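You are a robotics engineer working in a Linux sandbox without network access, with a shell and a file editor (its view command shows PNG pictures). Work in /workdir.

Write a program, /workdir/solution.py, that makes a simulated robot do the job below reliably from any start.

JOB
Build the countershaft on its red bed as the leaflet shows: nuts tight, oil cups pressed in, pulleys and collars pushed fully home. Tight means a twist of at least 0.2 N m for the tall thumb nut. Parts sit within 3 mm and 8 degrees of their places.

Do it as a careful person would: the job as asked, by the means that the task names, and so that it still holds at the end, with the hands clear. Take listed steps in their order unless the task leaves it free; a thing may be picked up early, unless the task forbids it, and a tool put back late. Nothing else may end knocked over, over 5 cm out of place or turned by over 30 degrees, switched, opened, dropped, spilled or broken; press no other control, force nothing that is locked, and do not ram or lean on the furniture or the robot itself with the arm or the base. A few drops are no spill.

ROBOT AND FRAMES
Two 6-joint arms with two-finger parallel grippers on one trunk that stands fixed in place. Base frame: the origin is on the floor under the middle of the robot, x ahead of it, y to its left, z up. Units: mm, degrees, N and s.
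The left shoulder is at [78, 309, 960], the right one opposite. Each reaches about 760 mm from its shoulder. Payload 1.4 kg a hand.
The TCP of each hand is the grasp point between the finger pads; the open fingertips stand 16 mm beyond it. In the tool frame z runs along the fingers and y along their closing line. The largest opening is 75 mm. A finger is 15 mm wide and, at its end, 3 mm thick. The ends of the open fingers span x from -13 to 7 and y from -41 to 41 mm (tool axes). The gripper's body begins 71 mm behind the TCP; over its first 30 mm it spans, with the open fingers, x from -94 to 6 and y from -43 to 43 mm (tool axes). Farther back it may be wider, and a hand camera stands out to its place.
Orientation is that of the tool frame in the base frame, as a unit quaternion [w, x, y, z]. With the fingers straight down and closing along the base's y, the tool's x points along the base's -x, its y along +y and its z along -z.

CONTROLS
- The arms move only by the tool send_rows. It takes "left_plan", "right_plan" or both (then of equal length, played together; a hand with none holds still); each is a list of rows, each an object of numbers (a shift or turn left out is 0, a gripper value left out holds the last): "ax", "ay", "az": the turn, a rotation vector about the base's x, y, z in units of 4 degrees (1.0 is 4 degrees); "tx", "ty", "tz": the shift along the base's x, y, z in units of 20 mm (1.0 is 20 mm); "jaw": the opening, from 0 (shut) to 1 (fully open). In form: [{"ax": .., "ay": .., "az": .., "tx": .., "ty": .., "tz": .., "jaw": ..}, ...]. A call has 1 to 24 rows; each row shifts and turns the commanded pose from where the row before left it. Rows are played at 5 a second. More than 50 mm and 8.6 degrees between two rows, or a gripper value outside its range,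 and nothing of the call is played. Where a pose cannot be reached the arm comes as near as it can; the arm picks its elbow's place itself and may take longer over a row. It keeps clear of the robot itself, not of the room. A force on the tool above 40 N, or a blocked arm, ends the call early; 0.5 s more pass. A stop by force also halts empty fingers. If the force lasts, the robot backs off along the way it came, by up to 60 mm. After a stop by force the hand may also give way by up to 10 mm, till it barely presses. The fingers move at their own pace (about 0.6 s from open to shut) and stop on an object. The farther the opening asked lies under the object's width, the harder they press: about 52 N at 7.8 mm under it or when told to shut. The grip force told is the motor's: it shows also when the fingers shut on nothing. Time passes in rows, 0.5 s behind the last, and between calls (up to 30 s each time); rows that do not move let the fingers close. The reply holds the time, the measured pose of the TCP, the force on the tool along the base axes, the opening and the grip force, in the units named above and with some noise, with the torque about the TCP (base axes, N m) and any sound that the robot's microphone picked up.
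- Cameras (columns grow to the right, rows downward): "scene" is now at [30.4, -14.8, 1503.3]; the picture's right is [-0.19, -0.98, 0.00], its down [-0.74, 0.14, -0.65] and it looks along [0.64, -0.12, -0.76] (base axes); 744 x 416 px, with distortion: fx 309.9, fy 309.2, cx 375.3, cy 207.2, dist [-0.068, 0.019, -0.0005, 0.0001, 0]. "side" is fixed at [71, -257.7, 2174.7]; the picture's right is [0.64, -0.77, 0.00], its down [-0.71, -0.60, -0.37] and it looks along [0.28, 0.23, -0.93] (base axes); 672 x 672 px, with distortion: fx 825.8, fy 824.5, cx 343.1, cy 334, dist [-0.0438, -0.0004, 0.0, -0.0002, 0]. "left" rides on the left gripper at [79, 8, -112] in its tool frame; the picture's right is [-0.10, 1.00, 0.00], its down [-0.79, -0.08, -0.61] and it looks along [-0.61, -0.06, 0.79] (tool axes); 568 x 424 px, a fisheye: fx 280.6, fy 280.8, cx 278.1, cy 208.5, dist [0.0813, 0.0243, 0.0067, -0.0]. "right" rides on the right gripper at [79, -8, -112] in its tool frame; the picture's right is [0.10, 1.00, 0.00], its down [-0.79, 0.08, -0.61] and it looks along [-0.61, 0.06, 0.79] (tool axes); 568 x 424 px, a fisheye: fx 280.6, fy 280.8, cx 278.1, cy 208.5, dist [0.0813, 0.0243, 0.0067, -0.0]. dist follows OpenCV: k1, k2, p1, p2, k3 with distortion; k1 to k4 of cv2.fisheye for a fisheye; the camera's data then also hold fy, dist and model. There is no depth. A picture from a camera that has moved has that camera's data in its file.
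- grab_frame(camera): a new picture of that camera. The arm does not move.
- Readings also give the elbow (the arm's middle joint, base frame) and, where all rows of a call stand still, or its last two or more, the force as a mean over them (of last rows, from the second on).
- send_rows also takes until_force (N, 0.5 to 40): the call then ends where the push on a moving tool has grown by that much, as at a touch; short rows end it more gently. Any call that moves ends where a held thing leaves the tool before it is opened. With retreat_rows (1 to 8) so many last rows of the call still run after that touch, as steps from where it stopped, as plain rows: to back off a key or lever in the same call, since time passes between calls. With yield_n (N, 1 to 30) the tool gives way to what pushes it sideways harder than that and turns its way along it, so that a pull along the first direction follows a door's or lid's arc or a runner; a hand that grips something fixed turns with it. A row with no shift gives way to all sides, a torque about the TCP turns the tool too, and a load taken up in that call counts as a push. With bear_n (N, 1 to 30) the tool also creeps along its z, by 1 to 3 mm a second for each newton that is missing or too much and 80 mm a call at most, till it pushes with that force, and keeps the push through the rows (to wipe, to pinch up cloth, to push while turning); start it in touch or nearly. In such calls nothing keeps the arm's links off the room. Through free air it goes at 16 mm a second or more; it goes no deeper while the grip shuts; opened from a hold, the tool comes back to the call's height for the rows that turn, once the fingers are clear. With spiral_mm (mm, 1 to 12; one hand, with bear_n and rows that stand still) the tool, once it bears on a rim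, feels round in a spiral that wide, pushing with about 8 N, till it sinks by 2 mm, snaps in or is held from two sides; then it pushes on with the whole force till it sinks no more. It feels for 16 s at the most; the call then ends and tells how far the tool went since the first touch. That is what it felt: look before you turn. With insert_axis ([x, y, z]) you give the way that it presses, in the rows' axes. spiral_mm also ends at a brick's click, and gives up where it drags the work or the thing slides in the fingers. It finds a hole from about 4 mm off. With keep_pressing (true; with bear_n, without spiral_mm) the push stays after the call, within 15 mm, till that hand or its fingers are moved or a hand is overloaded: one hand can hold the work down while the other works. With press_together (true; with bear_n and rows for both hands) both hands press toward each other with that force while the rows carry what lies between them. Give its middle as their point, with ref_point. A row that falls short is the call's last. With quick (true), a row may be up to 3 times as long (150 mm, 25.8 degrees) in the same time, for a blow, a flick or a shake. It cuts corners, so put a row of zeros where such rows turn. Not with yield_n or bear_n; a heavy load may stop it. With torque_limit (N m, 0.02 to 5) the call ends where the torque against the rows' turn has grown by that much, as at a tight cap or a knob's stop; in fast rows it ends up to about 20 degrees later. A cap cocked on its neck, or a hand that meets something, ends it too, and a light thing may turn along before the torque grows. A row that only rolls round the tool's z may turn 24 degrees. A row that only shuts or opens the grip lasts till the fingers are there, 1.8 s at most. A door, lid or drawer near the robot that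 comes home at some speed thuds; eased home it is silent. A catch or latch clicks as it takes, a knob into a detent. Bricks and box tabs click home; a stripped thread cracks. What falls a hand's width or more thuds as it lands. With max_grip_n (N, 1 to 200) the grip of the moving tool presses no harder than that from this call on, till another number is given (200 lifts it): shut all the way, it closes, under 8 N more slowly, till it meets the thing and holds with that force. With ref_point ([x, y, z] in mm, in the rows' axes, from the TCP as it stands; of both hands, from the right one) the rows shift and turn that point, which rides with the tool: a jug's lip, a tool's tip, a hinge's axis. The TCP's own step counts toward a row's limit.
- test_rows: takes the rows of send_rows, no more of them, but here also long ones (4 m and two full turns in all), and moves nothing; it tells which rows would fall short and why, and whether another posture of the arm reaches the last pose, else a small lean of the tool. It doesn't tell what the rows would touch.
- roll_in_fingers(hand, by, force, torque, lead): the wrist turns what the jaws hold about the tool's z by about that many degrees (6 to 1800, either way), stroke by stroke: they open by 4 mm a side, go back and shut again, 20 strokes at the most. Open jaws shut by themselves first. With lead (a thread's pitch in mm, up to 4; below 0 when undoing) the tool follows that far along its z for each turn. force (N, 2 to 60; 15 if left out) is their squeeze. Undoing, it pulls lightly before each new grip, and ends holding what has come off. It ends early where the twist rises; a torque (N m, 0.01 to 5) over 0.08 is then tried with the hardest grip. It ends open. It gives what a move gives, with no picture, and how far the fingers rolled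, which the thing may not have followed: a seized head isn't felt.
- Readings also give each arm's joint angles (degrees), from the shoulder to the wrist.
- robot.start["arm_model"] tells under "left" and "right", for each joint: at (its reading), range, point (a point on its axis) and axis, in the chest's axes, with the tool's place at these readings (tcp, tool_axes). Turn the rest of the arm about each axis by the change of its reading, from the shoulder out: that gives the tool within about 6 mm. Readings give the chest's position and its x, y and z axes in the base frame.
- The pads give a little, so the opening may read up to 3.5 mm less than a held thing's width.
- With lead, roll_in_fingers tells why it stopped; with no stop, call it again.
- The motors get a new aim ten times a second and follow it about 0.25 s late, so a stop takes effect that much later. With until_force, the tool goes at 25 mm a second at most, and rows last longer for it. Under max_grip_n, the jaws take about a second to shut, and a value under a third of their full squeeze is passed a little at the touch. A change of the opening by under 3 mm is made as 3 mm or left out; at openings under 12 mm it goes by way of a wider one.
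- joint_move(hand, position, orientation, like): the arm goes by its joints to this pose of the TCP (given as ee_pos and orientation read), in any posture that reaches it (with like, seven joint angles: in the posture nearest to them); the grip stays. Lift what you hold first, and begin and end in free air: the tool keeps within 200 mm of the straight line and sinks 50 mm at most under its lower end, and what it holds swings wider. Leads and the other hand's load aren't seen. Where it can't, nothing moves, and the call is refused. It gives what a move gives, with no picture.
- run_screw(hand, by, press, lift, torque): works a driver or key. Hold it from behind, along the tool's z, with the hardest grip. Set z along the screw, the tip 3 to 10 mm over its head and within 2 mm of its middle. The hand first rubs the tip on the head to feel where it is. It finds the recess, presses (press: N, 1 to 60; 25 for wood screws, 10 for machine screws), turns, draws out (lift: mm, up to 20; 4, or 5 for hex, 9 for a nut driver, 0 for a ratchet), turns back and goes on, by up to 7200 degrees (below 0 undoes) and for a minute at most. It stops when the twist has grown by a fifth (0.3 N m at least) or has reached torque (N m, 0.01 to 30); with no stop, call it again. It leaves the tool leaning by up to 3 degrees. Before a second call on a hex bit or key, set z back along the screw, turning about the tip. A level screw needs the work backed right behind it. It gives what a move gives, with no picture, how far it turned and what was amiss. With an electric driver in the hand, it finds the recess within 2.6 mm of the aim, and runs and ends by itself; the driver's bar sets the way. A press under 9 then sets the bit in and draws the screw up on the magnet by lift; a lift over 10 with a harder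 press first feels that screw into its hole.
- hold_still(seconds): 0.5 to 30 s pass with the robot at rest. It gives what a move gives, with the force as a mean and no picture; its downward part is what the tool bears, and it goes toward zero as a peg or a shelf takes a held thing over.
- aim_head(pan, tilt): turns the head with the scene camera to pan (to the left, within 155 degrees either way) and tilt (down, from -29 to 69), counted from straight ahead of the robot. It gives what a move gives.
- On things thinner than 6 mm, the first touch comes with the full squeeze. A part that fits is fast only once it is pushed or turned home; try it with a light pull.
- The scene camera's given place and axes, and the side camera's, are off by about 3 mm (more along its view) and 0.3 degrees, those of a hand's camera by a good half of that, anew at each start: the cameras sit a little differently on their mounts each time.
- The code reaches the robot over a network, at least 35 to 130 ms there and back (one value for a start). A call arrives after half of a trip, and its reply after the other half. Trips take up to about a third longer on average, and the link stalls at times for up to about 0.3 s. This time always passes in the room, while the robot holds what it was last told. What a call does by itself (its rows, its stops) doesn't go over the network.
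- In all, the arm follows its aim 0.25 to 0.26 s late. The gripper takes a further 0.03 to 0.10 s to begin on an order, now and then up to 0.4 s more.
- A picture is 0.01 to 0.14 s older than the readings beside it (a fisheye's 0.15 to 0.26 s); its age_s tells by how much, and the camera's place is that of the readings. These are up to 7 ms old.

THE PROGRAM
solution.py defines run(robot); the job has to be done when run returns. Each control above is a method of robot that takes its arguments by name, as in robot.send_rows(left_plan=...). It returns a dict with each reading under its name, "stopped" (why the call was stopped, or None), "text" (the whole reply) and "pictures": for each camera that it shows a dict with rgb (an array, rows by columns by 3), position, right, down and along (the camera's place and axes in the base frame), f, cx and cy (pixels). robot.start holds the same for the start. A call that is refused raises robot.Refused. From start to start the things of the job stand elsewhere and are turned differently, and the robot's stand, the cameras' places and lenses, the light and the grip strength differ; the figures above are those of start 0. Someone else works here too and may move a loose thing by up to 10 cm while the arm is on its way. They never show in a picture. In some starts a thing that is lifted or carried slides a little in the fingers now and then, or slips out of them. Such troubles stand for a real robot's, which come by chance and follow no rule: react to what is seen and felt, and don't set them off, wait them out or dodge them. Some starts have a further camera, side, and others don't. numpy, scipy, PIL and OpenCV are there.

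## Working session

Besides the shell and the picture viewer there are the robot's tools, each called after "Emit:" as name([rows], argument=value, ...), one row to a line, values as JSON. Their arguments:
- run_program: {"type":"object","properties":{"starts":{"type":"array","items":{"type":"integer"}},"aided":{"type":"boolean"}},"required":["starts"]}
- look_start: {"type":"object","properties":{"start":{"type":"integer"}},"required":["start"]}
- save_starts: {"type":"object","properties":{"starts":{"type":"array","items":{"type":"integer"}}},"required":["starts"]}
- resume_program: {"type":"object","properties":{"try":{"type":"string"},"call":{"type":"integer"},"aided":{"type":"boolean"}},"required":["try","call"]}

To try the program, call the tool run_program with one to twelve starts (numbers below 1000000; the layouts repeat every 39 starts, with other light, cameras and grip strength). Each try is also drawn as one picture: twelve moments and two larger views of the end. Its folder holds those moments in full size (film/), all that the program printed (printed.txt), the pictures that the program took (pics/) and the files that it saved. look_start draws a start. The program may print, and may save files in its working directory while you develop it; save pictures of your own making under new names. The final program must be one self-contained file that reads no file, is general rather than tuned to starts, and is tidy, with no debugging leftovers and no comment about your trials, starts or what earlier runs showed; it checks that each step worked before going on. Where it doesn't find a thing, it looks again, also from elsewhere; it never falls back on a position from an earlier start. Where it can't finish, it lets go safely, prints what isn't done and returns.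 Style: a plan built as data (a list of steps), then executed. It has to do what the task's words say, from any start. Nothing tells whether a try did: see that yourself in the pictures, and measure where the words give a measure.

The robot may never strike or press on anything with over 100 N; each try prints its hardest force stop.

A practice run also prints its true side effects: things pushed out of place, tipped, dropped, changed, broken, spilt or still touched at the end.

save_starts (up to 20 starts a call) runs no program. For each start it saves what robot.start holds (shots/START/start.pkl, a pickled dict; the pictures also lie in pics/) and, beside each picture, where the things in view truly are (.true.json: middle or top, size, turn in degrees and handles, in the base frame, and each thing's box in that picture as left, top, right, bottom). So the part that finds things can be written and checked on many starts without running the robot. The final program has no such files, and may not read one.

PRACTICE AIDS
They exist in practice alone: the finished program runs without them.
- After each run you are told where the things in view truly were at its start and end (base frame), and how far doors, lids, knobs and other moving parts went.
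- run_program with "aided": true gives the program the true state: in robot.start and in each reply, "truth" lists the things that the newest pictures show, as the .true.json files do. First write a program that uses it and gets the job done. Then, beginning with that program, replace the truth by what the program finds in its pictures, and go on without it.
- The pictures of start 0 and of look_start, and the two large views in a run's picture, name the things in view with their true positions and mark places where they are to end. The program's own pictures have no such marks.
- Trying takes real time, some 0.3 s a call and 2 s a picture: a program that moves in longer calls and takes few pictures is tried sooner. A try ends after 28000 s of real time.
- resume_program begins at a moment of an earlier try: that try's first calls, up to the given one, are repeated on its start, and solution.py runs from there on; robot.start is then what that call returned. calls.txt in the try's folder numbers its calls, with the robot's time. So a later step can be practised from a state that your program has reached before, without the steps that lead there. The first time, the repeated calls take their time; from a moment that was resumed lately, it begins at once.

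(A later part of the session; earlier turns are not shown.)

View /workdir/v/m.jpg

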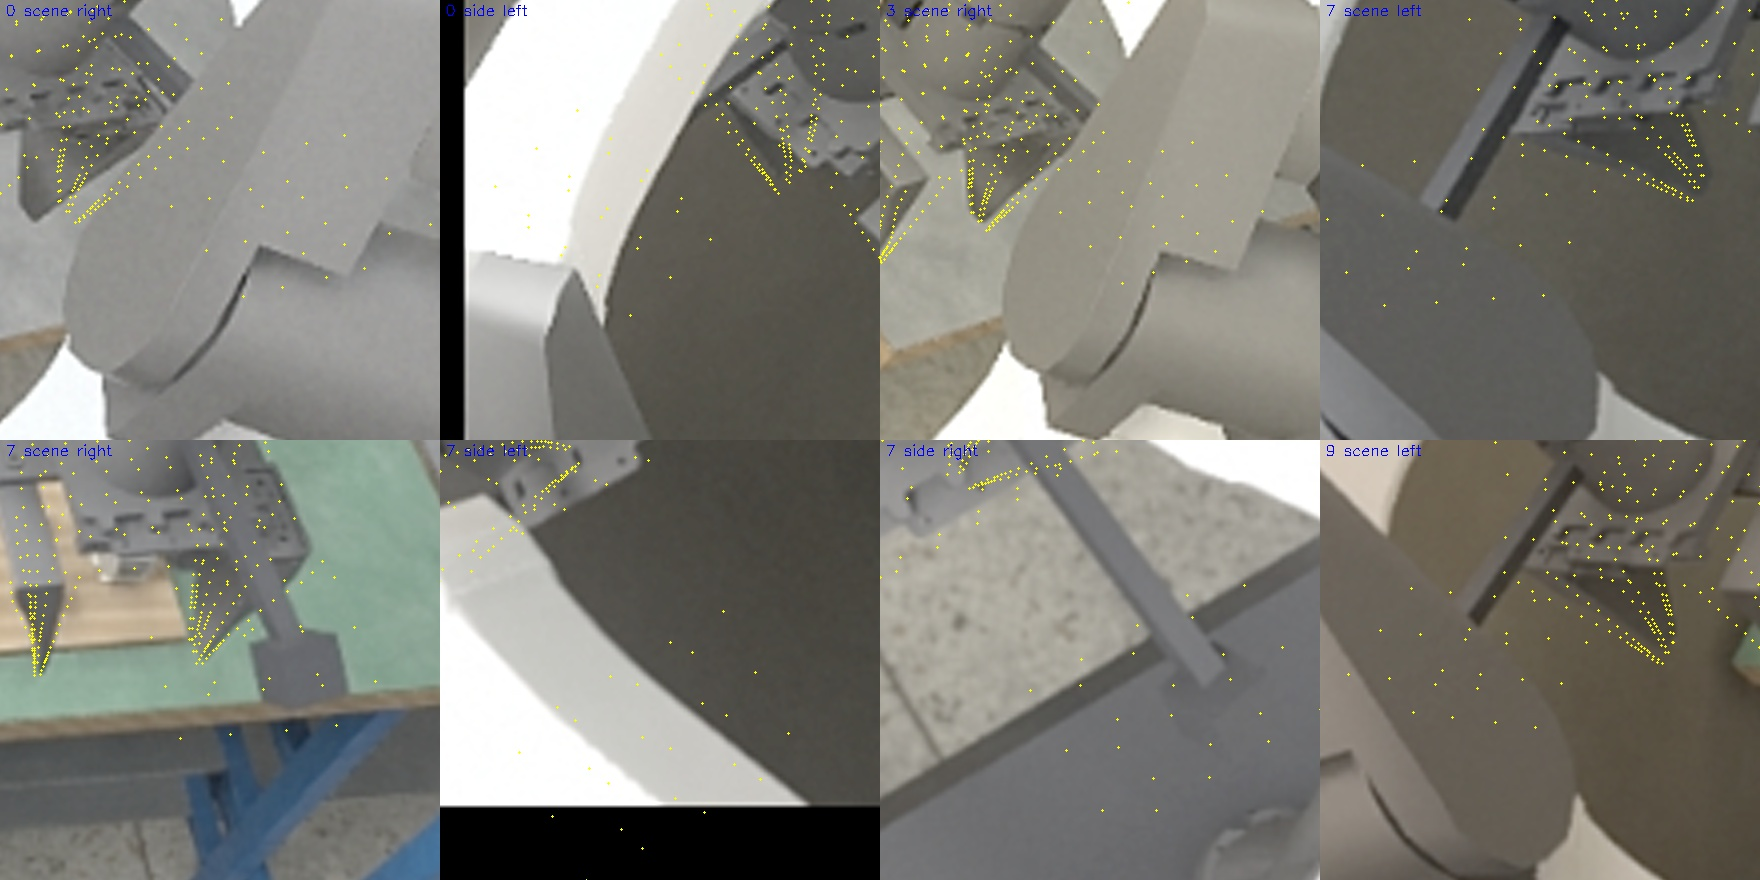

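```bash
cd /workdir; ls; wc -l src/*; cat mk.sh; cat src/a_math.py src/b_shapes.py
```

```text
__pycache__
ba.py
ba0.pkl
ba1.pkl
ba2.pkl
ba2.py
beds.npy
crop.py
dev.py
explib.py
fing.py
geo.py
kin.py
lib.py
mk.sh
models.py
mont.py
off.py
pics
plancheck.py
r9.npy
rr.sh
runs
shots
solution.py
src
src_v1
start0
t.py
v
vw.py
x1.py
x2.py
x3.py
x4.py
x5.py
x6.py
x7.py
x8.py
xc.py
  165 src/a_math.py
  187 src/b_shapes.py
  159 src/c_vision.py
  207 src/d_arm.py
   97 src/e_world.py
  190 src/f_hands.py
  100 src/f_holds.py
  129 src/g_moves.py
  169 src/h_steps.py
   63 src/j_plan.py
 1466 total
#!/bin/bash
cd /workdir; cat src/[a-x]_*.py dev.py xc.py $1 > solution.py; python3 -m py_compile solution.py
"""Builds the countershaft on its bed.

Lengths are in mm, angles in degrees, forces in N. A pose is a 4 x 4 matrix. In the frame of the
bed and of every part, y runs along the shaft and z points up.
"""
import collections
import copy
import functools

import cv2
import numpy as np
from scipy import ndimage
from scipy.spatial.transform import Rotation

HANDS = ('left', 'right')


class Trouble(Exception):
    """A step did not come out as it should."""


# ---------------------------------------------------------------- poses

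def pose(place=(0, 0, 0), axes=None):
    T = np.eye(4)
    T[:3, 3] = place
    if axes is not None:
        T[:3, :3] = axes
    return T


def shift(x=0., y=0., z=0.):
    return pose((x, y, z))


def turn(x=0., y=0., z=0.):
    return pose(axes=cv2.Rodrigues(np.radians([x, y, z]).astype(float))[0])


def twist(six):
    return shift(*six[:3]) @ turn(*six[3:])


def untwist(T):
    return np.r_[T[:3, 3], Rotation.from_matrix(T[:3, :3]).as_rotvec(degrees=True)]


def inv(T):
    return pose(-T[:3, :3].T @ T[:3, 3], T[:3, :3].T)


def apply(T, points):
    return np.asarray(points, float) @ T[..., :3, :3].swapaxes(-1, -2) + (T[:, None, :3, 3] if T.ndim > 2 else T[:3, 3])


def gap(A, B):
    """The shift and turn from pose A to pose B, along the base's axes."""
    return np.r_[B[:3, 3] - A[:3, 3], untwist(B @ inv(A))[3:]]


def moved(T, six):
    return pose(T[:3, 3] + six[:3], turn(*six[3:])[:3, :3] @ T[:3, :3])


def heading(T):
    return np.degrees(np.arctan2(-T[0, 1], T[1, 1]))


def aim(tilt, yaw=0., roll=0.):
    """Tool axes: the fingers lean by tilt from straight down toward the direction yaw."""
    return turn(z=yaw) @ turn(y=180 - tilt) @ turn(z=roll)


def norm(v):
    return np.linalg.norm(v, axis=-1)


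def unit(v):
    return v / (norm(v)[..., None] + 1e-12)


class Chain:
    """The joints of one arm."""
    JOINTS = [0, 1, 3, 4, 5, 6]

    def __init__(self, start, hand):
        model = start['arm_model'][hand]
        chest = pose(start['chest position'], np.transpose(start['chest axes']))
        self.rest, self.limits, axes, points = (
            np.array(model[key], float)[self.JOINTS] for key in ('at', 'range', 'axis', 'point'))
        self.axes = unit(axes @ chest[:3, :3].T)
        self.points = apply(chest, points)
        self.tool = chest @ pose(model['tcp'], Rotation.from_matrix(np.transpose(model['tool_axes'])).as_matrix())

    def bent(self, flaws):
        """This chain with its joints' zeros, its base's place and turn, and its tool's place off by flaws."""
        other, base = copy.copy(self), shift(*self.points[0]) @ twist(flaws[6:12]) @ shift(*-self.points[0])
        other.rest, other.tool = self.rest - flaws[:6], base @ self.tool @ shift(*flaws[12:])
        other.axes, other.points = self.axes @ base[:3, :3].T, apply(base, self.points)
        return other

    def rates(self, q):
        """The tool's shift and turn for a unit of each flaw."""
        T, J = self.forward(q)
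        base = np.eye(6)
        base[:3, 3:] = np.radians(np.cross(np.eye(3), T[:3, 3] - self.points[0])).T
        return np.hstack([J, base, np.eye(6, 3) @ T[:3, :3]])

    def forward(self, q):
        """The tool's pose, and its shift and turn for a degree of each joint."""
        T, axes, points = np.eye(4), np.empty((6, 3)), np.empty((6, 3))
        for k in range(6):
            axes[k], points[k] = T[:3, :3] @ self.axes[k], apply(T, self.points[k])
            R = cv2.Rodrigues(self.axes[k] * np.radians(q[k] - self.rest[k]))[0]
            T = T @ pose(self.points[k] - R @ self.points[k], R)
        T = T @ self.tool
        return T, np.vstack([np.radians(np.cross(axes, T[:3, 3] - points)).T, axes.T])

    def at(self, q):
        return self.forward(q)[0]

    def angles(self, goals):
        """Joint angles for an array of poses, to about a degree. Out of reach, the elbow's is 0."""
        mirror = np.where([1, 0, 0, 0, 1, 1], -np.sign(self.axes[0, 2]), 1)
        down, side, _, _, fore, roll = self.axes * mirror[:, None]
        base = inv(pose(self.points[0], np.c_[np.cross(down, side), side, -down]))
        wrist = self.points[5] + roll * ((self.points[4] - self.points[5]) @ roll)
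        shoulder, *links = np.diff(apply(base, [*self.points[:4], wrist]) @ [1, 0, 1j])
        before, after = np.c_[fore, side, np.cross(fore, side)], np.c_[fore, np.cross(roll, fore), roll]
        change = base @ goals.reshape(-1, 4, 4) @ inv(self.tool)
        x, y, z = (change @ [*wrist, 1]).T[:3]
        yaw = np.arctan2(y, x)
        R = (base[:3, :3] @ before).T @ Rotation.from_euler('z', -yaw[:, None]).as_matrix() @ change[:, :3, :3] @ after
        pitch, swing = np.arctan2(R[:, 0, 2], R[:, 2, 2]), np.arcsin(side @ roll) - np.arcsin(R[:, 1, 2].clip(-1, 1))
        span = np.hypot(x, y) + 1j * z - links[2] * np.exp(-1j * pitch) - shoulder
        upper, lower, far = abs(links[0]), abs(links[1]), np.abs(span)
        arm = upper * span / far * np.exp(1j * np.arccos(((upper ** 2 + far ** 2 - lower ** 2) / (2 * upper * far)).clip(-1, 1)))
        first, second = np.angle(links[0] / arm), np.angle(links[1] / (span - arm))
        turns = [-yaw, first, second - first, pitch - second, swing, np.arctan2(R[:, 1, 0], R[:, 1, 1])]
        q = self.rest + mirror * np.degrees(turns).T
        middle = self.limits.mean(1)
        return ((q - middle + 180) % 360 - 180 + middle).reshape(*goals.shape[:-2], 6)

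    def solve(self, goal, q=None):
        """Exact joint angles for a pose, or None."""
        q = self.angles(goal) if q is None else np.array(q, float)
        for _ in range(40):
            T, J = self.forward(q)
            miss = gap(T, goal)
            if np.abs(miss).max() < .005:
                return q
            step = np.linalg.solve(J.T @ J + .002 * np.eye(6), J.T @ miss)
            q += step * min(1, 20 / np.abs(step).max())
            q[2] = max(q[2], 2)
        return None

    def room(self, q):
        """How far the nearest joint is from its end."""
        return np.minimum(q - self.limits[:, 0], self.limits[:, 1] - q).min(-1)

    def ease(self, goals):
        """How well poses are reached: 0 if with room to spare, less if barely, -99 if not."""
        q = self.angles(goals)
        spare = np.minimum(self.room(q) - 14, (q[..., 2] - 50) * .4)
        return np.where(spare > -10, np.minimum(spare, 0) / 3, -99)


# ---------------------------------------------------------------- shapes of the parts

def arc(r, start, end, count, centre=(0, 0)):
    a = np.radians(np.linspace(start, end, count))
    return np.c_[r * np.cos(a), r * np.sin(a)] + centre


def circle(r, centre=(0, 0)):
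    return arc(r * 1.0015, 0, 360, 41, centre)[:-1]


class Slab:
    """An outline with holes, drawn out along y or z. Shading counts by `matt` for its edges."""

    def __init__(self, axis, low, high, outline, holes=(), top=None, rims=(True, True), matt=1.):
        self.order = [0, 1, 2] if axis == 'z' else [0, 2, 1]
        self.low, self.high, self.rims, self.matt = low, high, rims, matt
        self.loops, corners, inner = [], [], []
        for k, lower in enumerate([outline, *holes]):
            lower = np.asarray(lower, float)
            upper = lower if top is None or k else top
            after = np.roll(lower, -1, 0)
            if ((lower[:, 0] * after[:, 1] - lower[:, 1] * after[:, 0]).sum() > 0) != (k == 0):
                lower, upper = lower[::-1], upper[::-1]
            self.loops.append(lower)
            corners.append(np.c_[np.vstack([lower, upper]), np.repeat([low, high], len(lower))][:, self.order])
            mid = (lower + upper) / 2 if high - low > 2.5 else min(lower, upper, key=lambda a: np.ptp(a[:, 0]))
            out = unit(np.roll(mid, -1, 0) - mid)[:, ::-1] * [1, -1]
            both = out + np.roll(out, 1, 0)
            inner.append(mid - .15 * both / np.maximum((both * out).sum(1), .3)[:, None])
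        self.corners = np.vstack(corners)
        self.starts = np.vstack(inner)
        self.sides = np.vstack([np.roll(loop, -1, 0) - loop for loop in inner])
        self.box = np.r_[self.starts.min(0), low + .12], np.r_[self.starts.max(0), high - .12]

    def faces(self, T):
        """The corners of those outer faces that are not upright at the pose T."""
        lower, upper = apply(T, self.corners[:2 * len(self.loops[0])]).reshape(2, -1, 3)
        lean = abs(T[2, self.order.index(2)])
        sides = np.stack([lower, upper, np.roll(upper, -1, 0), np.roll(lower, -1, 0)], 1)
        return [lower, upper] * int(lean > .2) + list(sides) * int(lean < .98)

    def hides(self, eye, points):
        eye = eye[self.order]
        rays = points[:, self.order] - eye
        rays[np.abs(rays) < 1e-9] = 1e-9
        a, b = (self.box[0] - eye) / rays, (self.box[1] - eye) / rays
        enter, leave = np.maximum(np.minimum(a, b), 0), np.minimum(np.maximum(a, b), 1)
        hidden = enter.max(1) < leave.min(1)
        if hidden.any():
            ray, w, side = rays[hidden], self.starts - eye[:2], self.sides
            cross = ray[:, :1] * side[:, 1] - ray[:, 1:2] * side[:, 0] + 1e-12
            t = (w[:, 0] * side[:, 1] - w[:, 1] * side[:, 0]) / cross
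            u = (w[:, 0] * ray[:, 1:2] - w[:, 1] * ray[:, :1]) / cross
            hit = (u >= 0) & (u < 1) & (t > enter[hidden, 2:])
            hidden[hidden] = (hit & (t < leave[hidden, 2:])).any(1) | (hit.sum(1) % 2 == 1)
        return hidden


class Shape:
    """A solid made of slabs, with the edges that a camera would see."""

    def __init__(self, slabs):
        self.slabs = slabs
        self.corners = np.vstack([s.corners for s in slabs])
        self.matt = np.concatenate([np.full(len(s.corners), s.matt) for s in slabs])
        sharp, smooth, first = [], [], 0
        for slab in slabs:
            for k, loop in enumerate(slab.loops):
                n = len(loop)
                here = first + np.arange(n)
                after, before = np.roll(here, -1), np.roll(here, 1)
                along = unit(np.roll(loop, -1, 0) - loop)
                soft = (along * np.roll(along, 1, 0)).sum(1) > .95
                for end, level in enumerate((slab.low, slab.high)):
                    goes_on = k and any(len(s.loops) > 1 and (s.high, s.low)[end] == level for s in slabs)
                    if slab.rims[end] and not goes_on:
                        sharp += zip(here + end * n, after + end * n)
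                sharp += zip(here[~soft], here[~soft] + n)
                if k == 0:
                    smooth += zip(here[soft], here[soft] + n, before[soft], after[soft])
                first += 2 * n
        once = {tuple(np.round((self.corners[a] + self.corners[b]) * 10)): (a, b) for a, b in sharp}
        self.sharp = np.array(list(once.values()))
        self.smooth = np.array(smooth, int).reshape(-1, 4)
        self.centre = (self.corners.min(0) + self.corners.max(0)) / 2
        self.radius = norm(self.corners - self.centre).max()

    def edges(self, eye):
        a, b, before, after = (self.corners[self.smooth[:, k]] for k in range(4))
        across = np.cross(b - a, eye - a)
        grazed = ((before - a) * across).sum(1) * ((after - a) * across).sum(1) > 0
        return np.vstack([self.sharp, self.smooth[grazed, :2]])

    def hides(self, eye, points):
        rays = points - eye
        t = np.clip(rays @ (self.centre - eye) / (rays * rays).sum(1), 0, 1)
        near = norm(eye + t[:, None] * rays - self.centre) < self.radius
        if near.any():
            near[near] = np.any([slab.hides(eye, points[near]) for slab in self.slabs], 0)
        return near

    def field(self):
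        """The corner of a grid of 1 mm round the solid, and the distance to the solid in each cell."""
        low = np.floor(self.corners.min(0)) - 16
        empty = np.ones(np.ptp(self.corners, axis=0).astype(int) + 34, bool)
        for slab in self.slabs:
            cells, corner = empty.transpose(slab.order), low[slab.order]
            cut = np.zeros(cells.shape[1::-1], np.uint8)
            cv2.fillPoly(cut, [np.round(loop - corner[:2]).astype(np.int32) for loop in slab.loops], 1)
            cells[cut.T > 0, round(slab.low - corner[2]):round(slab.high - corner[2]) + 1] = False
        return low, ndimage.distance_transform_edt(empty).astype(np.float32)

    def distance(self, points):
        low, cells = self.field
        index = np.clip(points - low + .5, 0, np.array(cells.shape) - 1).astype(int)
        return cells[index[..., 0], index[..., 1], index[..., 2]]


def block(x0, x1, y0, y1, top):
    return Slab('z', 0, top, [(x0, y0), (x1, y0), (x1, y1), (x0, y1)])


def lathe(axis, profile, bore=None, centre=(0, 0), **looks):
    holes = [circle(bore, centre)] if bore else []
    return [Slab(axis, h0, h1, circle(r0, centre), holes, circle(r1, centre), **looks)
            for (h0, r0), (h1, r1) in zip(profile, profile[1:]) if h1 > h0]


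def wheel(half_profile, bore=None, **looks):
    return lathe('y', [(-h, r) for h, r in half_profile[::-1]] + half_profile, bore, **looks)


BENCH, TRAY_TOP = 740., 752.
PEDESTAL, AXIS, STUD, STUD_TOP = 55., 66., 30., 92.
EAR, CAP_TOP, NUT_TOP, CUP_TOP = 12., 26., 29.1, 31.
SHOULDER, SHAFT_END = 73.4, 124.


def bed_slabs():
    side = np.vstack([[(-45.9, 15.5), (45.9, 15.5), (41.25, 65.9)], arc(14.2, 0, -180, 17, (0, 65.9)), [(-41.25, 65.9)]])
    slabs = [block(-54.4, 54.4, -84.7, 84.7, 15.5)]
    for y in (-PEDESTAL, PEDESTAL):
        slabs.append(Slab('y', y - 13.95, y + 13.95, side))
        for x in (-STUD, STUD):
            slabs += lathe('z', [(AXIS, 3.7), (91.2, 3.7)], centre=(x, y), rims=(True, False), matt=.12)
            slabs += lathe('z', [(91.2, 3), (91.9, 3)], centre=(x, y), rims=(False, True))
    return slabs


def cap_slabs():
    right = [(41, 0), (41, EAR), (20.5, EAR), (13.25, 25.9)]
    side = np.vstack([right, [(-x, z) for x, z in right[::-1]], arc(14.4, 180, 0, 17)])
    holes = [(-STUD, EAR, 4.4), (STUD, EAR, 4.4), (0, 25.9, 3.15)]
    return [Slab('y', -13.95, 13.95, side)] + [
        Slab('z', z - .01, z, circle(r, (x, 0)), rims=(False, True)) for x, z, r in holes]


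def shell_slabs(sweep):
    def half(outer, inner):
        return np.vstack([arc(outer, 0, sweep, 19), arc(inner, sweep, 0, 19)])
    return [Slab('y', -17.4, -14.55, half(17.5, 10.2), rims=(True, False)),
            Slab('y', -14.55, 14.55, half(13.9, 10.2), rims=(False, False), matt=.5),
            Slab('y', 14.55, 17.4, half(17.5, 10.2), rims=(False, True))] + [
        Slab('y', y - .005, y + .005, half(17.5, 13.9), rims=(True, False)) for y in (-14.55, 14.55)]


SHAPES = {kind: Shape(slabs) for kind, slabs in {
    'bed': bed_slabs(),
    'cap': cap_slabs(),
    'lower shell': shell_slabs(-180),
    'upper shell': shell_slabs(180),
    'shaft': wheel([(36.35, 12), (36.35, 9.85), (73.3, 9.85), (73.3, 7.85), (123, 7.85)], matt=.15),
    'nut': lathe('z', [(0, 7.2), (17.1, 7.2), (17.1, 12.3), (NUT_TOP, 12.3)], 4.3),
    'oil cup': lathe('z', [(0, 3), (10, 3), (10, 5.5), (13.2, 5.5), (13.2, 7.9), (28, 7.9), (28, 8.45), (30.6, 8.45)], matt=.3),
    'spacer': wheel([(4.7, 12.95)], 8.1),
    'collar': wheel([(6, 15.2)], 8.2),
    'vee pulley': wheel([(3.15, 19.25), (6.45, 28.75), (9.75, 28.75)], 8.3),
    'flanged pulley': wheel([(12.2, 21.7), (12.2, 26.65), (14.7, 26.65)], 10),
    'chocks': [block(-15, 15, -9, 9, 4)],
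    'tray': [block(-139.65, 139.65, -104.55, 104.55, 11.5)],
    'rest': [block(-29.6, 29.6, -99.55, 99.55, 11.4)] + [
        block(4.6 * a, 15.8 * a, 50.3 * b, 62.9 * b, 26.6) for a in (-1, 1) for b in (-1, 1)],
}.items()}
```

```bash
cd /workdir; cat src/c_vision.py src/d_arm.py
```

```text
# ---------------------------------------------------------------- fitting shapes to pictures

class Thing:
    """Something with a pose. `slack` tells how unsure each of its own shifts and turns is."""

    def __init__(self, kind, T, slack):
        self.kind, self.shape, self.T, self.slack = kind, SHAPES[kind], T, np.array(slack, float)
        self.match, self.seen = 0., 0

    @property
    def place(self):
        return self.T[:3, 3]


class Picture:
    GAMMA = 2.2

    def __init__(self, shot):
        self.rgb = shot['rgb']
        self.T = pose(shot['position'], np.c_[shot['right'], shot['down'], shot['along']])
        self.focal = np.array([shot['f'], shot.get('fy', shot['f'])])
        self.middle = np.array([shot['cx'], shot['cy']])
        self.dist = np.r_[shot.get('dist', []), np.zeros(5)][:5]
        self.fisheye = shot.get('model') == 'fisheye'
        self.light = cv2.GaussianBlur(128 * (self.rgb.astype(np.float32) / 128) ** self.GAMMA, (0, 0), .6)
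        self.free = np.zeros(self.rgb.shape[:2], np.uint8)
        self.free[4:-4, 4:-4] = 1

    def project(self, points):
        k = self.dist
        if self.fisheye:
            r = norm(points[:, :2]) + 1e-9
            angle = np.minimum(np.arctan2(r, points[:, 2]), 1.4)
            flat = points[:, :2] * (angle * np.polyval([k[3], k[2], k[1], k[0], 1], angle ** 2) / r)[:, None]
        else:
            x, y = (points[:, :2] / np.maximum(points[:, 2:], 1)).T
            q = np.minimum(x * x + y * y, 3)
            gain = np.polyval([k[4], k[1], k[0], 1], q)
            flat = np.c_[x * gain + 2 * k[2] * x * y + k[3] * (q + 2 * x * x),
                         y * gain + 2 * k[3] * x * y + k[2] * (q + 2 * y * y)]
        return flat * self.focal + self.middle

    def shows(self, pixels):
        u, v = np.clip(np.round(pixels), 0, np.array(self.free.shape[::-1]) - 1).astype(int).T
        return self.free[v, u] > 0

    def read(self, pixels, image):
        pixels = pixels.astype(np.float32)
        return cv2.remap(image, pixels[..., 0], pixels[..., 1], cv2.INTER_LINEAR, borderMode=cv2.BORDER_REPLICATE)

    def across(self, points, tangents):
        """Pixels of edge points, the edge's normal there, and pixels along it for a mm of shift."""
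        pixels = self.project(points)
        rate = np.stack([self.project(points + .01 * e) - pixels for e in np.eye(3)], 2) / .01
        normals = unit(np.einsum('nij,nj->ni', rate, tangents))[:, ::-1] * [-1, 1]
        return pixels, normals, np.einsum('ni,nij->nj', normals, rate)

    def steps(self, pixels, normals, reach, matt):
        """The strongest steps of colour along each normal: their offsets and strengths."""
        offsets = np.arange(-np.ceil(reach) - 1, np.ceil(reach) + 1.01, .5)
        line = pixels[:, None] + offsets[:, None] * normals[:, None]
        sideways = normals[:, None, ::-1] * [-1, 1]
        profile = sum(self.read(line + s * sideways, self.light) for s in (-1.2, 0, 1.2)) / 3
        slope, level = profile[:, 2:] - profile[:, :-2], norm(profile).mean(1)[:, None] + 10
        step = np.hypot(norm(np.cross(slope, profile[:, 1:-1])) * 2 / level, norm(slope) * matt[:, None])
        step *= (200 / level) ** (1 - 1 / self.GAMMA)
        a, b, c = step[:, :-2], step[:, 1:-1], step[:, 2:]
        peak = np.where((b > a) & (b >= c), b, 0) ** 2
        at = offsets[2:-2] + .25 * np.clip((a - c) / np.minimum(a - 2 * b + c, -1e-6), -1, 1)
        best = np.argsort(-peak, 1)[:, :4]
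        return np.take_along_axis(at, best, 1), np.take_along_axis(peak / (peak + 64), best, 1)

    def outline(self, shape, M, blockers=(), spacing=3.):
        """Points, tangents and mattness on the visible edges of a shape whose pose in the camera is M."""
        edges, corners = shape.edges(inv(M)[:3, 3]), apply(M, shape.corners)
        ends = self.project(corners)[edges]
        lengths = norm(ends[:, 1] - ends[:, 0]) * (corners[edges, 2].max(1) > 5) + 1e-9
        total = np.cumsum(lengths)
        at = np.arange(spacing / 2, total[-1], spacing)
        k = np.searchsorted(total, at)
        a, b = edges[k].T
        tangents = shape.corners[b] - shape.corners[a]
        points = shape.corners[b] - tangents * ((total[k] - at) / lengths[k])[:, None]
        matt = np.where(np.abs(a - b) > 1, shape.matt[a], np.maximum(shape.matt[a], .5))
        seen = apply(M, points)
        clear = self.shows(self.project(seen)) & (seen[:, 2] > 10)
        for other, N in [(shape, M), *blockers]:
            if clear.any():
                clear[clear] = ~other.hides(inv(N)[:3, 3], apply(inv(N), seen[clear]))
        return points[clear], unit(tangents[clear]), matt[clear]


def snap(rates, offsets, strengths, width, stiffness, drift):
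    """The change that draws samples onto nearby steps of colour, against a prior, and how each matches."""
    change = np.zeros(rates.shape[1])
    for _ in range(6):
        miss = offsets - (rates @ change)[:, None]
        pull = strengths * np.exp(-.5 * (miss / width) ** 2)
        weight = pull.sum(1) + .15
        normal = (rates.T * (1 - .15 / weight)) @ rates + np.diag(stiffness)
        change += np.linalg.solve(normal, rates.T @ ((pull * miss).sum(1) / weight) - stiffness * (change + drift))
    return change, pull.max(1)


def leverage(points, rate):
    return np.c_[rate, np.radians(np.cross(points, rate))]


def fit(picture, slack, things, held=(), widths=(3, 2, 1.3, .9, .7), reach=330):
    """Moves the camera's pose and the things till the edges agree. Held things ride with the camera."""
    things = [t for t in things if norm(apply(t.T, t.shape.centre) - picture.T[:3, 3]) - t.shape.radius < reach]
    things += held
    stiffness = 1 / np.maximum(np.concatenate([slack] + [t.slack for t in things]), 1e-3) ** 2
    drift, match = np.zeros(len(stiffness)), np.zeros(1)
    for stage, width in enumerate(widths):
        poses = [inv(picture.T) @ t.T for t in things]
        if stage % 2 == 0:
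            solids = [(t.shape, M) for t, M in zip(things, poses)]
            outlines = [picture.outline(*s, solids[:k] + solids[k + 1:]) for k, s in enumerate(solids)]
            owner = np.repeat(np.arange(len(things)), [len(o[0]) for o in outlines])
            if not len(owner):
                return 0.
            points, tangents, matt = (np.concatenate(part) for part in zip(*outlines))
        M = np.array(poses)[owner]
        seen = np.einsum('nij,nj->ni', M[:, :3, :3], points) + M[:, :3, 3]
        pixels, normals, rate = picture.across(seen, np.einsum('nij,nj->ni', M[:, :3, :3], tangents))
        rates = np.zeros((len(owner), len(things) + 1, 6))
        rates[:, 0] = -leverage(seen, rate) * (owner < len(things) - len(held))[:, None]
        rates[np.arange(len(owner)), owner + 1] = leverage(points, np.einsum('ni,nij->nj', rate, M[:, :3, :3]))
        change, match = snap(rates.reshape(len(owner), -1), *picture.steps(pixels, normals, 2.5 * width, matt),
                             width, stiffness, drift)
        drift += change
        picture.T = picture.T @ twist(change[:6])
        for k, thing in enumerate(things):
            thing.T = (picture.T @ poses[k] if thing in held else thing.T) @ twist(change[6 * k + 6:6 * k + 12])
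            thing.seen = (owner == k).sum()
            thing.match = match[owner == k].sum() / max(thing.seen, 1)
    return match.mean()


def edge_maps(picture, blur):
    """For eight directions, how clearly the colour steps that way."""
    gx, gy = (cv2.Sobel(picture.light, cv2.CV_32F, k, 1 - k) / 8 for k in (1, 0))
    maps = np.array([((gx * np.cos(a) + gy * np.sin(a)) ** 2).sum(2) for a in np.arange(8) * np.pi / 8], np.float32)
    maps = (maps - maps.mean(0)) / (maps.mean(0) + 30) * picture.free
    return np.array([cv2.GaussianBlur(m, (0, 0), blur) for m in maps])


def slide(picture, maps, points, tangents, span, step=2):
    """The shift in the picture that lays the points best on edges, and its score."""
    pixels, normals, _ = picture.across(points, tangents)
    way = np.round(np.arctan2(normals[:, 1], normals[:, 0]) * 8 / np.pi).astype(int) % 8
    shifts = np.arange(-span, span + 1, step)
    u, v = (np.clip(np.round(pixels[:, k, None]).astype(int) + shifts, 0, maps.shape[2 - k] - 1) for k in (0, 1))
    scores = maps[way[:, None, None], v[:, :, None], u[:, None]].mean(0)
    row, column = np.unravel_index(scores.argmax(), scores.shape)
    return scores.max(), shifts[[column, row]]


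# ---------------------------------------------------------------- one arm

OPEN = 75.
ROW = np.repeat([20., 4.], 3)
UP = np.array([0., 0, 1])
FINGER = np.array([  # along the tool's z: front edge, thickness, back edge
    (15.5, 6.5, 2.6, -6.5), (4, 6.5, 4.7, -17.1), (-3, 6.6, 5.8, -21.7), (-12, 6.7, 7.5, -27.4),
    (-25, 7, 12.6, -35.4), (-40, 7, 18.8, -41), (-55, 8, 25, -50), (-70, 8, 28, -55)])


def finger_edges(opening):
    """Points and tangents on the outlines of both fingers, in the tool frame."""
    z, front, thickness, back = FINGER[:6].T
    at, lines = np.linspace(0, 5, 50), []
    for side in (-1, 1):
        for nodes in ((front, side * (opening / 2 + thickness), z), (back, side * opening / 2 + 0 * z, z)):
            lines.append(np.stack([np.interp(at, range(6), n) for n in nodes], 1))
        lines.append(np.array([(6.5, side * (opening / 2 + y), 16) for y in (.6, .7, .8)]))
    return np.vstack(lines), unit(np.vstack([np.gradient(line, axis=0) for line in lines]))


class Arm:
    """A soft arm. Its joints stop short of their orders by friction. `chain` is the arm as it is read and
    ordered, `body` the arm as it truly is, learnt from its camera."""
    STIFFNESS = np.radians([80, 80, 80, 10, 10, 10])
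    FRICTION = np.array([.3, 1.1, .7, .5, .42, .42])
    FLEX = np.array([.04, .04, .04, .01, .01, .01])
    PLAY = np.array([.14, 0, 0, 0, .07, .06])
    FLAWS = np.array([0, 1, 0, 0, 0, 0, 0, 0, 0, 0, -.9, 0, .2, .2, -2.7])
    DOUBT = np.array([.6, .6, .3, 3, 3, 3, 8, 5, 3, .2, .5, .05, .5, .5, 1])
    DRIFT = np.array([.01, .01, .01, .04, .04, .04, .4, .4, .4, 0, 0, 0, 0, 0, 0])

    def __init__(self, robot, hand):
        self.robot, self.hand, self.side = robot, hand, 1 if hand == 'left' else -1
        self.chain = Chain(robot.start, hand)
        self.flaws, self.doubt, self.last_seen = self.FLAWS, np.diag(self.DOUBT ** 2), np.eye(4)
        self.body = self.chain.bent(self.flaws)
        self.snaps = 0
        self.note(robot.start)
        self.order, self.sent = self.q, self.chain.at(self.q)
        self.lag = np.array([-self.FRICTION, self.FRICTION])
        self.held, self.grip, self.load = None, None, 0.
        self.find_mount(Picture(robot.start['pictures'][hand]))

    def note(self, reply):
        w, x, y, z = reply[self.hand + '_orientation']
        read = pose(reply[self.hand + '_ee_pos'], Rotation.from_quat([x, y, z, w]).as_matrix())
        q = np.array(reply[self.hand + '_joint angles'])[Chain.JOINTS]
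        T, J = self.chain.forward(q)
        trust = np.repeat([.16, .5], 3)
        self.q = q + np.linalg.solve((J.T * trust) @ J + np.eye(6), J.T @ (trust * gap(T, read)))
        self.opening = reply[self.hand + '_gripper_width']
        self.reply = reply
        self.snaps += reply.get('text', '').count('snap')

    def find_mount(self, picture):
        """Places the camera on the hand by the outlines of the open fingers."""
        points, tangents = finger_edges(self.opening)
        M, maps = inv(picture.T) @ self.chain.at(self.q), edge_maps(picture, 1.2)
        tries = [(*slide(picture, maps, apply(shift(z=z) @ M, points), tangents @ M[:3, :3].T, 14, 1), z)
                 for z in (-4, 0, 4)]
        _, pixels, z = max(tries, key=lambda t: t[0])
        M = shift(*(pixels * M[2, 3] / picture.focal), z) @ M
        for width in (2, 1.5, 1, .7):
            pixels, normals, rate = picture.across(apply(M, points), tangents @ M[:3, :3].T)
            steps = picture.steps(pixels, normals, 2.5 * width, np.ones(len(points)))
            M = shift(*snap(rate, *steps, width, np.full(3, .2), 0)[0]) @ M
        self.mount = inv(M)

    def mask(self, picture):
        """Rules out the part of the hand camera's picture that shows the gripper."""
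        z, front, thickness, back = FINGER.T
        hand = np.zeros_like(picture.free)
        for side in (-1, 1):
            rings = np.array([np.c_[x, side * (self.opening / 2 + t + 0 * z), z]
                              for x in (front, back) for t in (0, thickness)])
            for k in range(len(z) - 1):
                pixels = picture.project(apply(inv(self.mount), rings[:, k:k + 2].reshape(-1, 3)))
                cv2.fillConvexPoly(hand, cv2.convexHull(np.round(pixels).astype(np.int32)), 1)
        hand[280:] = 1
        picture.free[cv2.dilate(hand, np.ones((7, 7), np.uint8)) > 0] = 0

    @property
    def pull(self):
        """For each joint, which way its motor draws it, from -1 to 1."""
        return np.clip((self.order - self.q - self.sag - self.lag.mean(0)) / (.6 * self.FRICTION), -1, 1)

    @property
    def joints(self):
        """The joints' angles, allowing for their play and give."""
        return self.q - self.PLAY * self.pull - self.FLEX * (self.order - self.q)

    @property
    def tool(self):
        return self.body.at(self.joints)

    @property
    def sag(self):
        return self.strain(self.load * UP)

    @property
    def eased(self):
        """The order under which the arm bears its load, pushes on nothing and stays where it is."""
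        return self.q + self.sag + self.lag.mean(0) + np.array([.7, .3, .3, .3, .6, .6]) * self.FRICTION * self.pull

    def learn(self, tool):
        """Corrects the body by a pose of the tool that was seen."""
        way = min(1, .05 + norm(gap(self.last_seen, tool) * np.repeat([1, 3], 3)) / 100)
        doubt, before = self.doubt + way * np.diag(self.DRIFT ** 2), self.flaws
        for _ in range(3):
            rates = self.body.rates(self.joints)
            gain = doubt @ rates.T @ np.linalg.inv(rates @ doubt @ rates.T + np.diag(np.repeat([.03, .01], 3) ** 2))
            self.flaws = before + gain @ (gap(self.tool, tool) + rates @ (self.flaws - before))
            self.body = self.chain.bent(self.flaws)
        self.doubt, self.last_seen = doubt - gain @ rates @ doubt, tool

    def strain(self, force, point=None, torque=(0, 0, 0)):
        """How far the orders must lead the joints to exert a force at a point."""
        T, J = self.body.forward(self.q)
        moment = np.cross(np.zeros(3) if point is None else point - T[:3, 3], force) / 1000 + torque
        return (np.degrees(J[:3].T @ force) / 1000 + J[3:].T @ moment) / self.STIFFNESS

    def send(self, orders, openings=()):
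        """Plays joint orders, one to a row, or more rows where one would be too long."""
        rows = []
        for k, order in enumerate(orders):
            step = gap(self.sent, self.chain.at(order))
            for between in np.linspace(self.order, order, 2 + int(max(norm(step[:3]) / 45, norm(step[3:]) / 8)))[1:]:
                row = np.round(gap(self.sent, self.chain.at(between)) / ROW * 200) / 200
                row *= not np.array_equal(order, self.order)
                self.sent = moved(self.sent, row * ROW)
                rows.append(dict(zip(('tx', 'ty', 'tz', 'ax', 'ay', 'az'), row.tolist())))
                if k < len(openings) and openings[k] is not None:
                    rows[-1]['jaw'] = float(np.clip(openings[k] / OPEN, 0, 1))
            self.order = np.array(order)
        for k in range(0, len(rows), 24):
            self.note(self.robot.send_rows(**{self.hand + '_plan': rows[k:k + 24]}))
            if self.reply['stopped']:
                self.order, self.sent = self.q, self.chain.at(self.q)
                raise Trouble(f'the {self.hand} arm was stopped: {self.reply["stopped"]}')

    def jump(self, T):
        """Goes to a pose in free air by the joints. From then on the order is known exactly."""
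        self.order, self.sent = self.chain.solve(T, self.q), T
        x, y, z, w = Rotation.from_matrix(T[:3, :3]).as_quat()
        self.note(self.robot.joint_move(hand=self.hand, position=T[:3, 3].tolist(), orientation=[w, x, y, z]))

    def line(self, goals, pace):
        """True joint angles along straight lines through the goals, easing in and out."""
        poses = [self.tool, *goals]
        steps = [gap(a, b) for a, b in zip(poses, poses[1:])]
        marks = np.cumsum([0] + [max(norm(s[:3]), 5 * norm(s[3:]), .01) for s in steps])
        share = np.linspace(0, 1, 3 + int(1.3 * marks[-1] / pace))[1:]
        path = [self.joints]
        for at in marks[-1] * (share - .12 * np.sin(2 * np.pi * share)):
            k = min(np.searchsorted(marks, at), len(steps)) - 1
            q = self.body.solve(moved(poses[k], steps[k] * (at - marks[k]) / (marks[k + 1] - marks[k])), path[-1])
            if q is None or self.chain.room(q) < 1.5:
                raise Trouble(f'the {self.hand} arm cannot reach {np.round(poses[k + 1][:3, 3])}')
            path.append(q)
        return path

    def lead(self, path):
        """Orders for a path of true joint angles, allowing for friction, play and load."""
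        orders, side, anchor = [], self.pull, path[0]
        for q in path[1:]:
            stirs = np.abs(q - anchor) > .05
            side, anchor = np.where(stirs, np.sign(q - anchor), side), np.where(stirs, q, anchor)
            lag = self.lag.mean(0) + side * (self.lag[1] - self.lag[0]) / 2
            lag += np.degrees(self.chain.forward(q)[1][2]) * self.load / 1000 / self.STIFFNESS
            orders.append(q + self.PLAY * side + (1 + self.FLEX) * lag)
        return orders

    def move(self, *goals, pace=35., opening=None, free=True):
        path = self.line(goals, pace)
        orders = self.lead(path)
        self.send(orders + orders[-1:], [opening])
        travel = path[-1] - path[-4:][0]
        for k in np.nonzero(free & (np.abs(travel) > self.FRICTION) & (travel * (path[-1] - path[-2]) > 0))[0]:
            end, limit = int(travel[k] > 0), self.FRICTION[k]
            change = np.clip(self.order[k] - self.q[k] - self.sag[k] - self.lag[end, k], -limit, limit)
            self.lag[[end, 1 - end], k] += [.25 * change, .05 * change]

    def reach(self, goal, point=(0, 0, 0), across=1., upright=2., tries=6):
        """Comes to a pose, again and again, till a point of the tool frame is near enough."""
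        extra = np.zeros(6)
        for _ in range(tries):
            miss = gap(self.tool @ shift(*point), goal @ shift(*point))
            if norm(miss[:2]) < across and abs(miss[2]) < upright and norm(miss[3:]) < 2:
                return True
            start = self.joints
            end = self.body.solve(goal, start)
            order = self.lead([start, end])[0] + extra * np.sign(end - start)
            self.send([order, order])
            stuck = np.abs(self.joints - start) < np.minimum(.3 * np.abs(end - start) - .03, .1)
            extra = np.where(stuck, extra + .15 * self.FRICTION, 0)
        return False

    def jaws(self, opening):
        self.send([self.eased] * 4, [None, None, None, opening])

    def press(self, force, point, shares=(.25, .5, .75, 1, 1, 1), start=None):
        """Pushes with a point of the hand, rising to the force by shares."""
        start, push = self.order if start is None else start, self.strain(force, point)
        self.send([start + share * push for share in shares])
```

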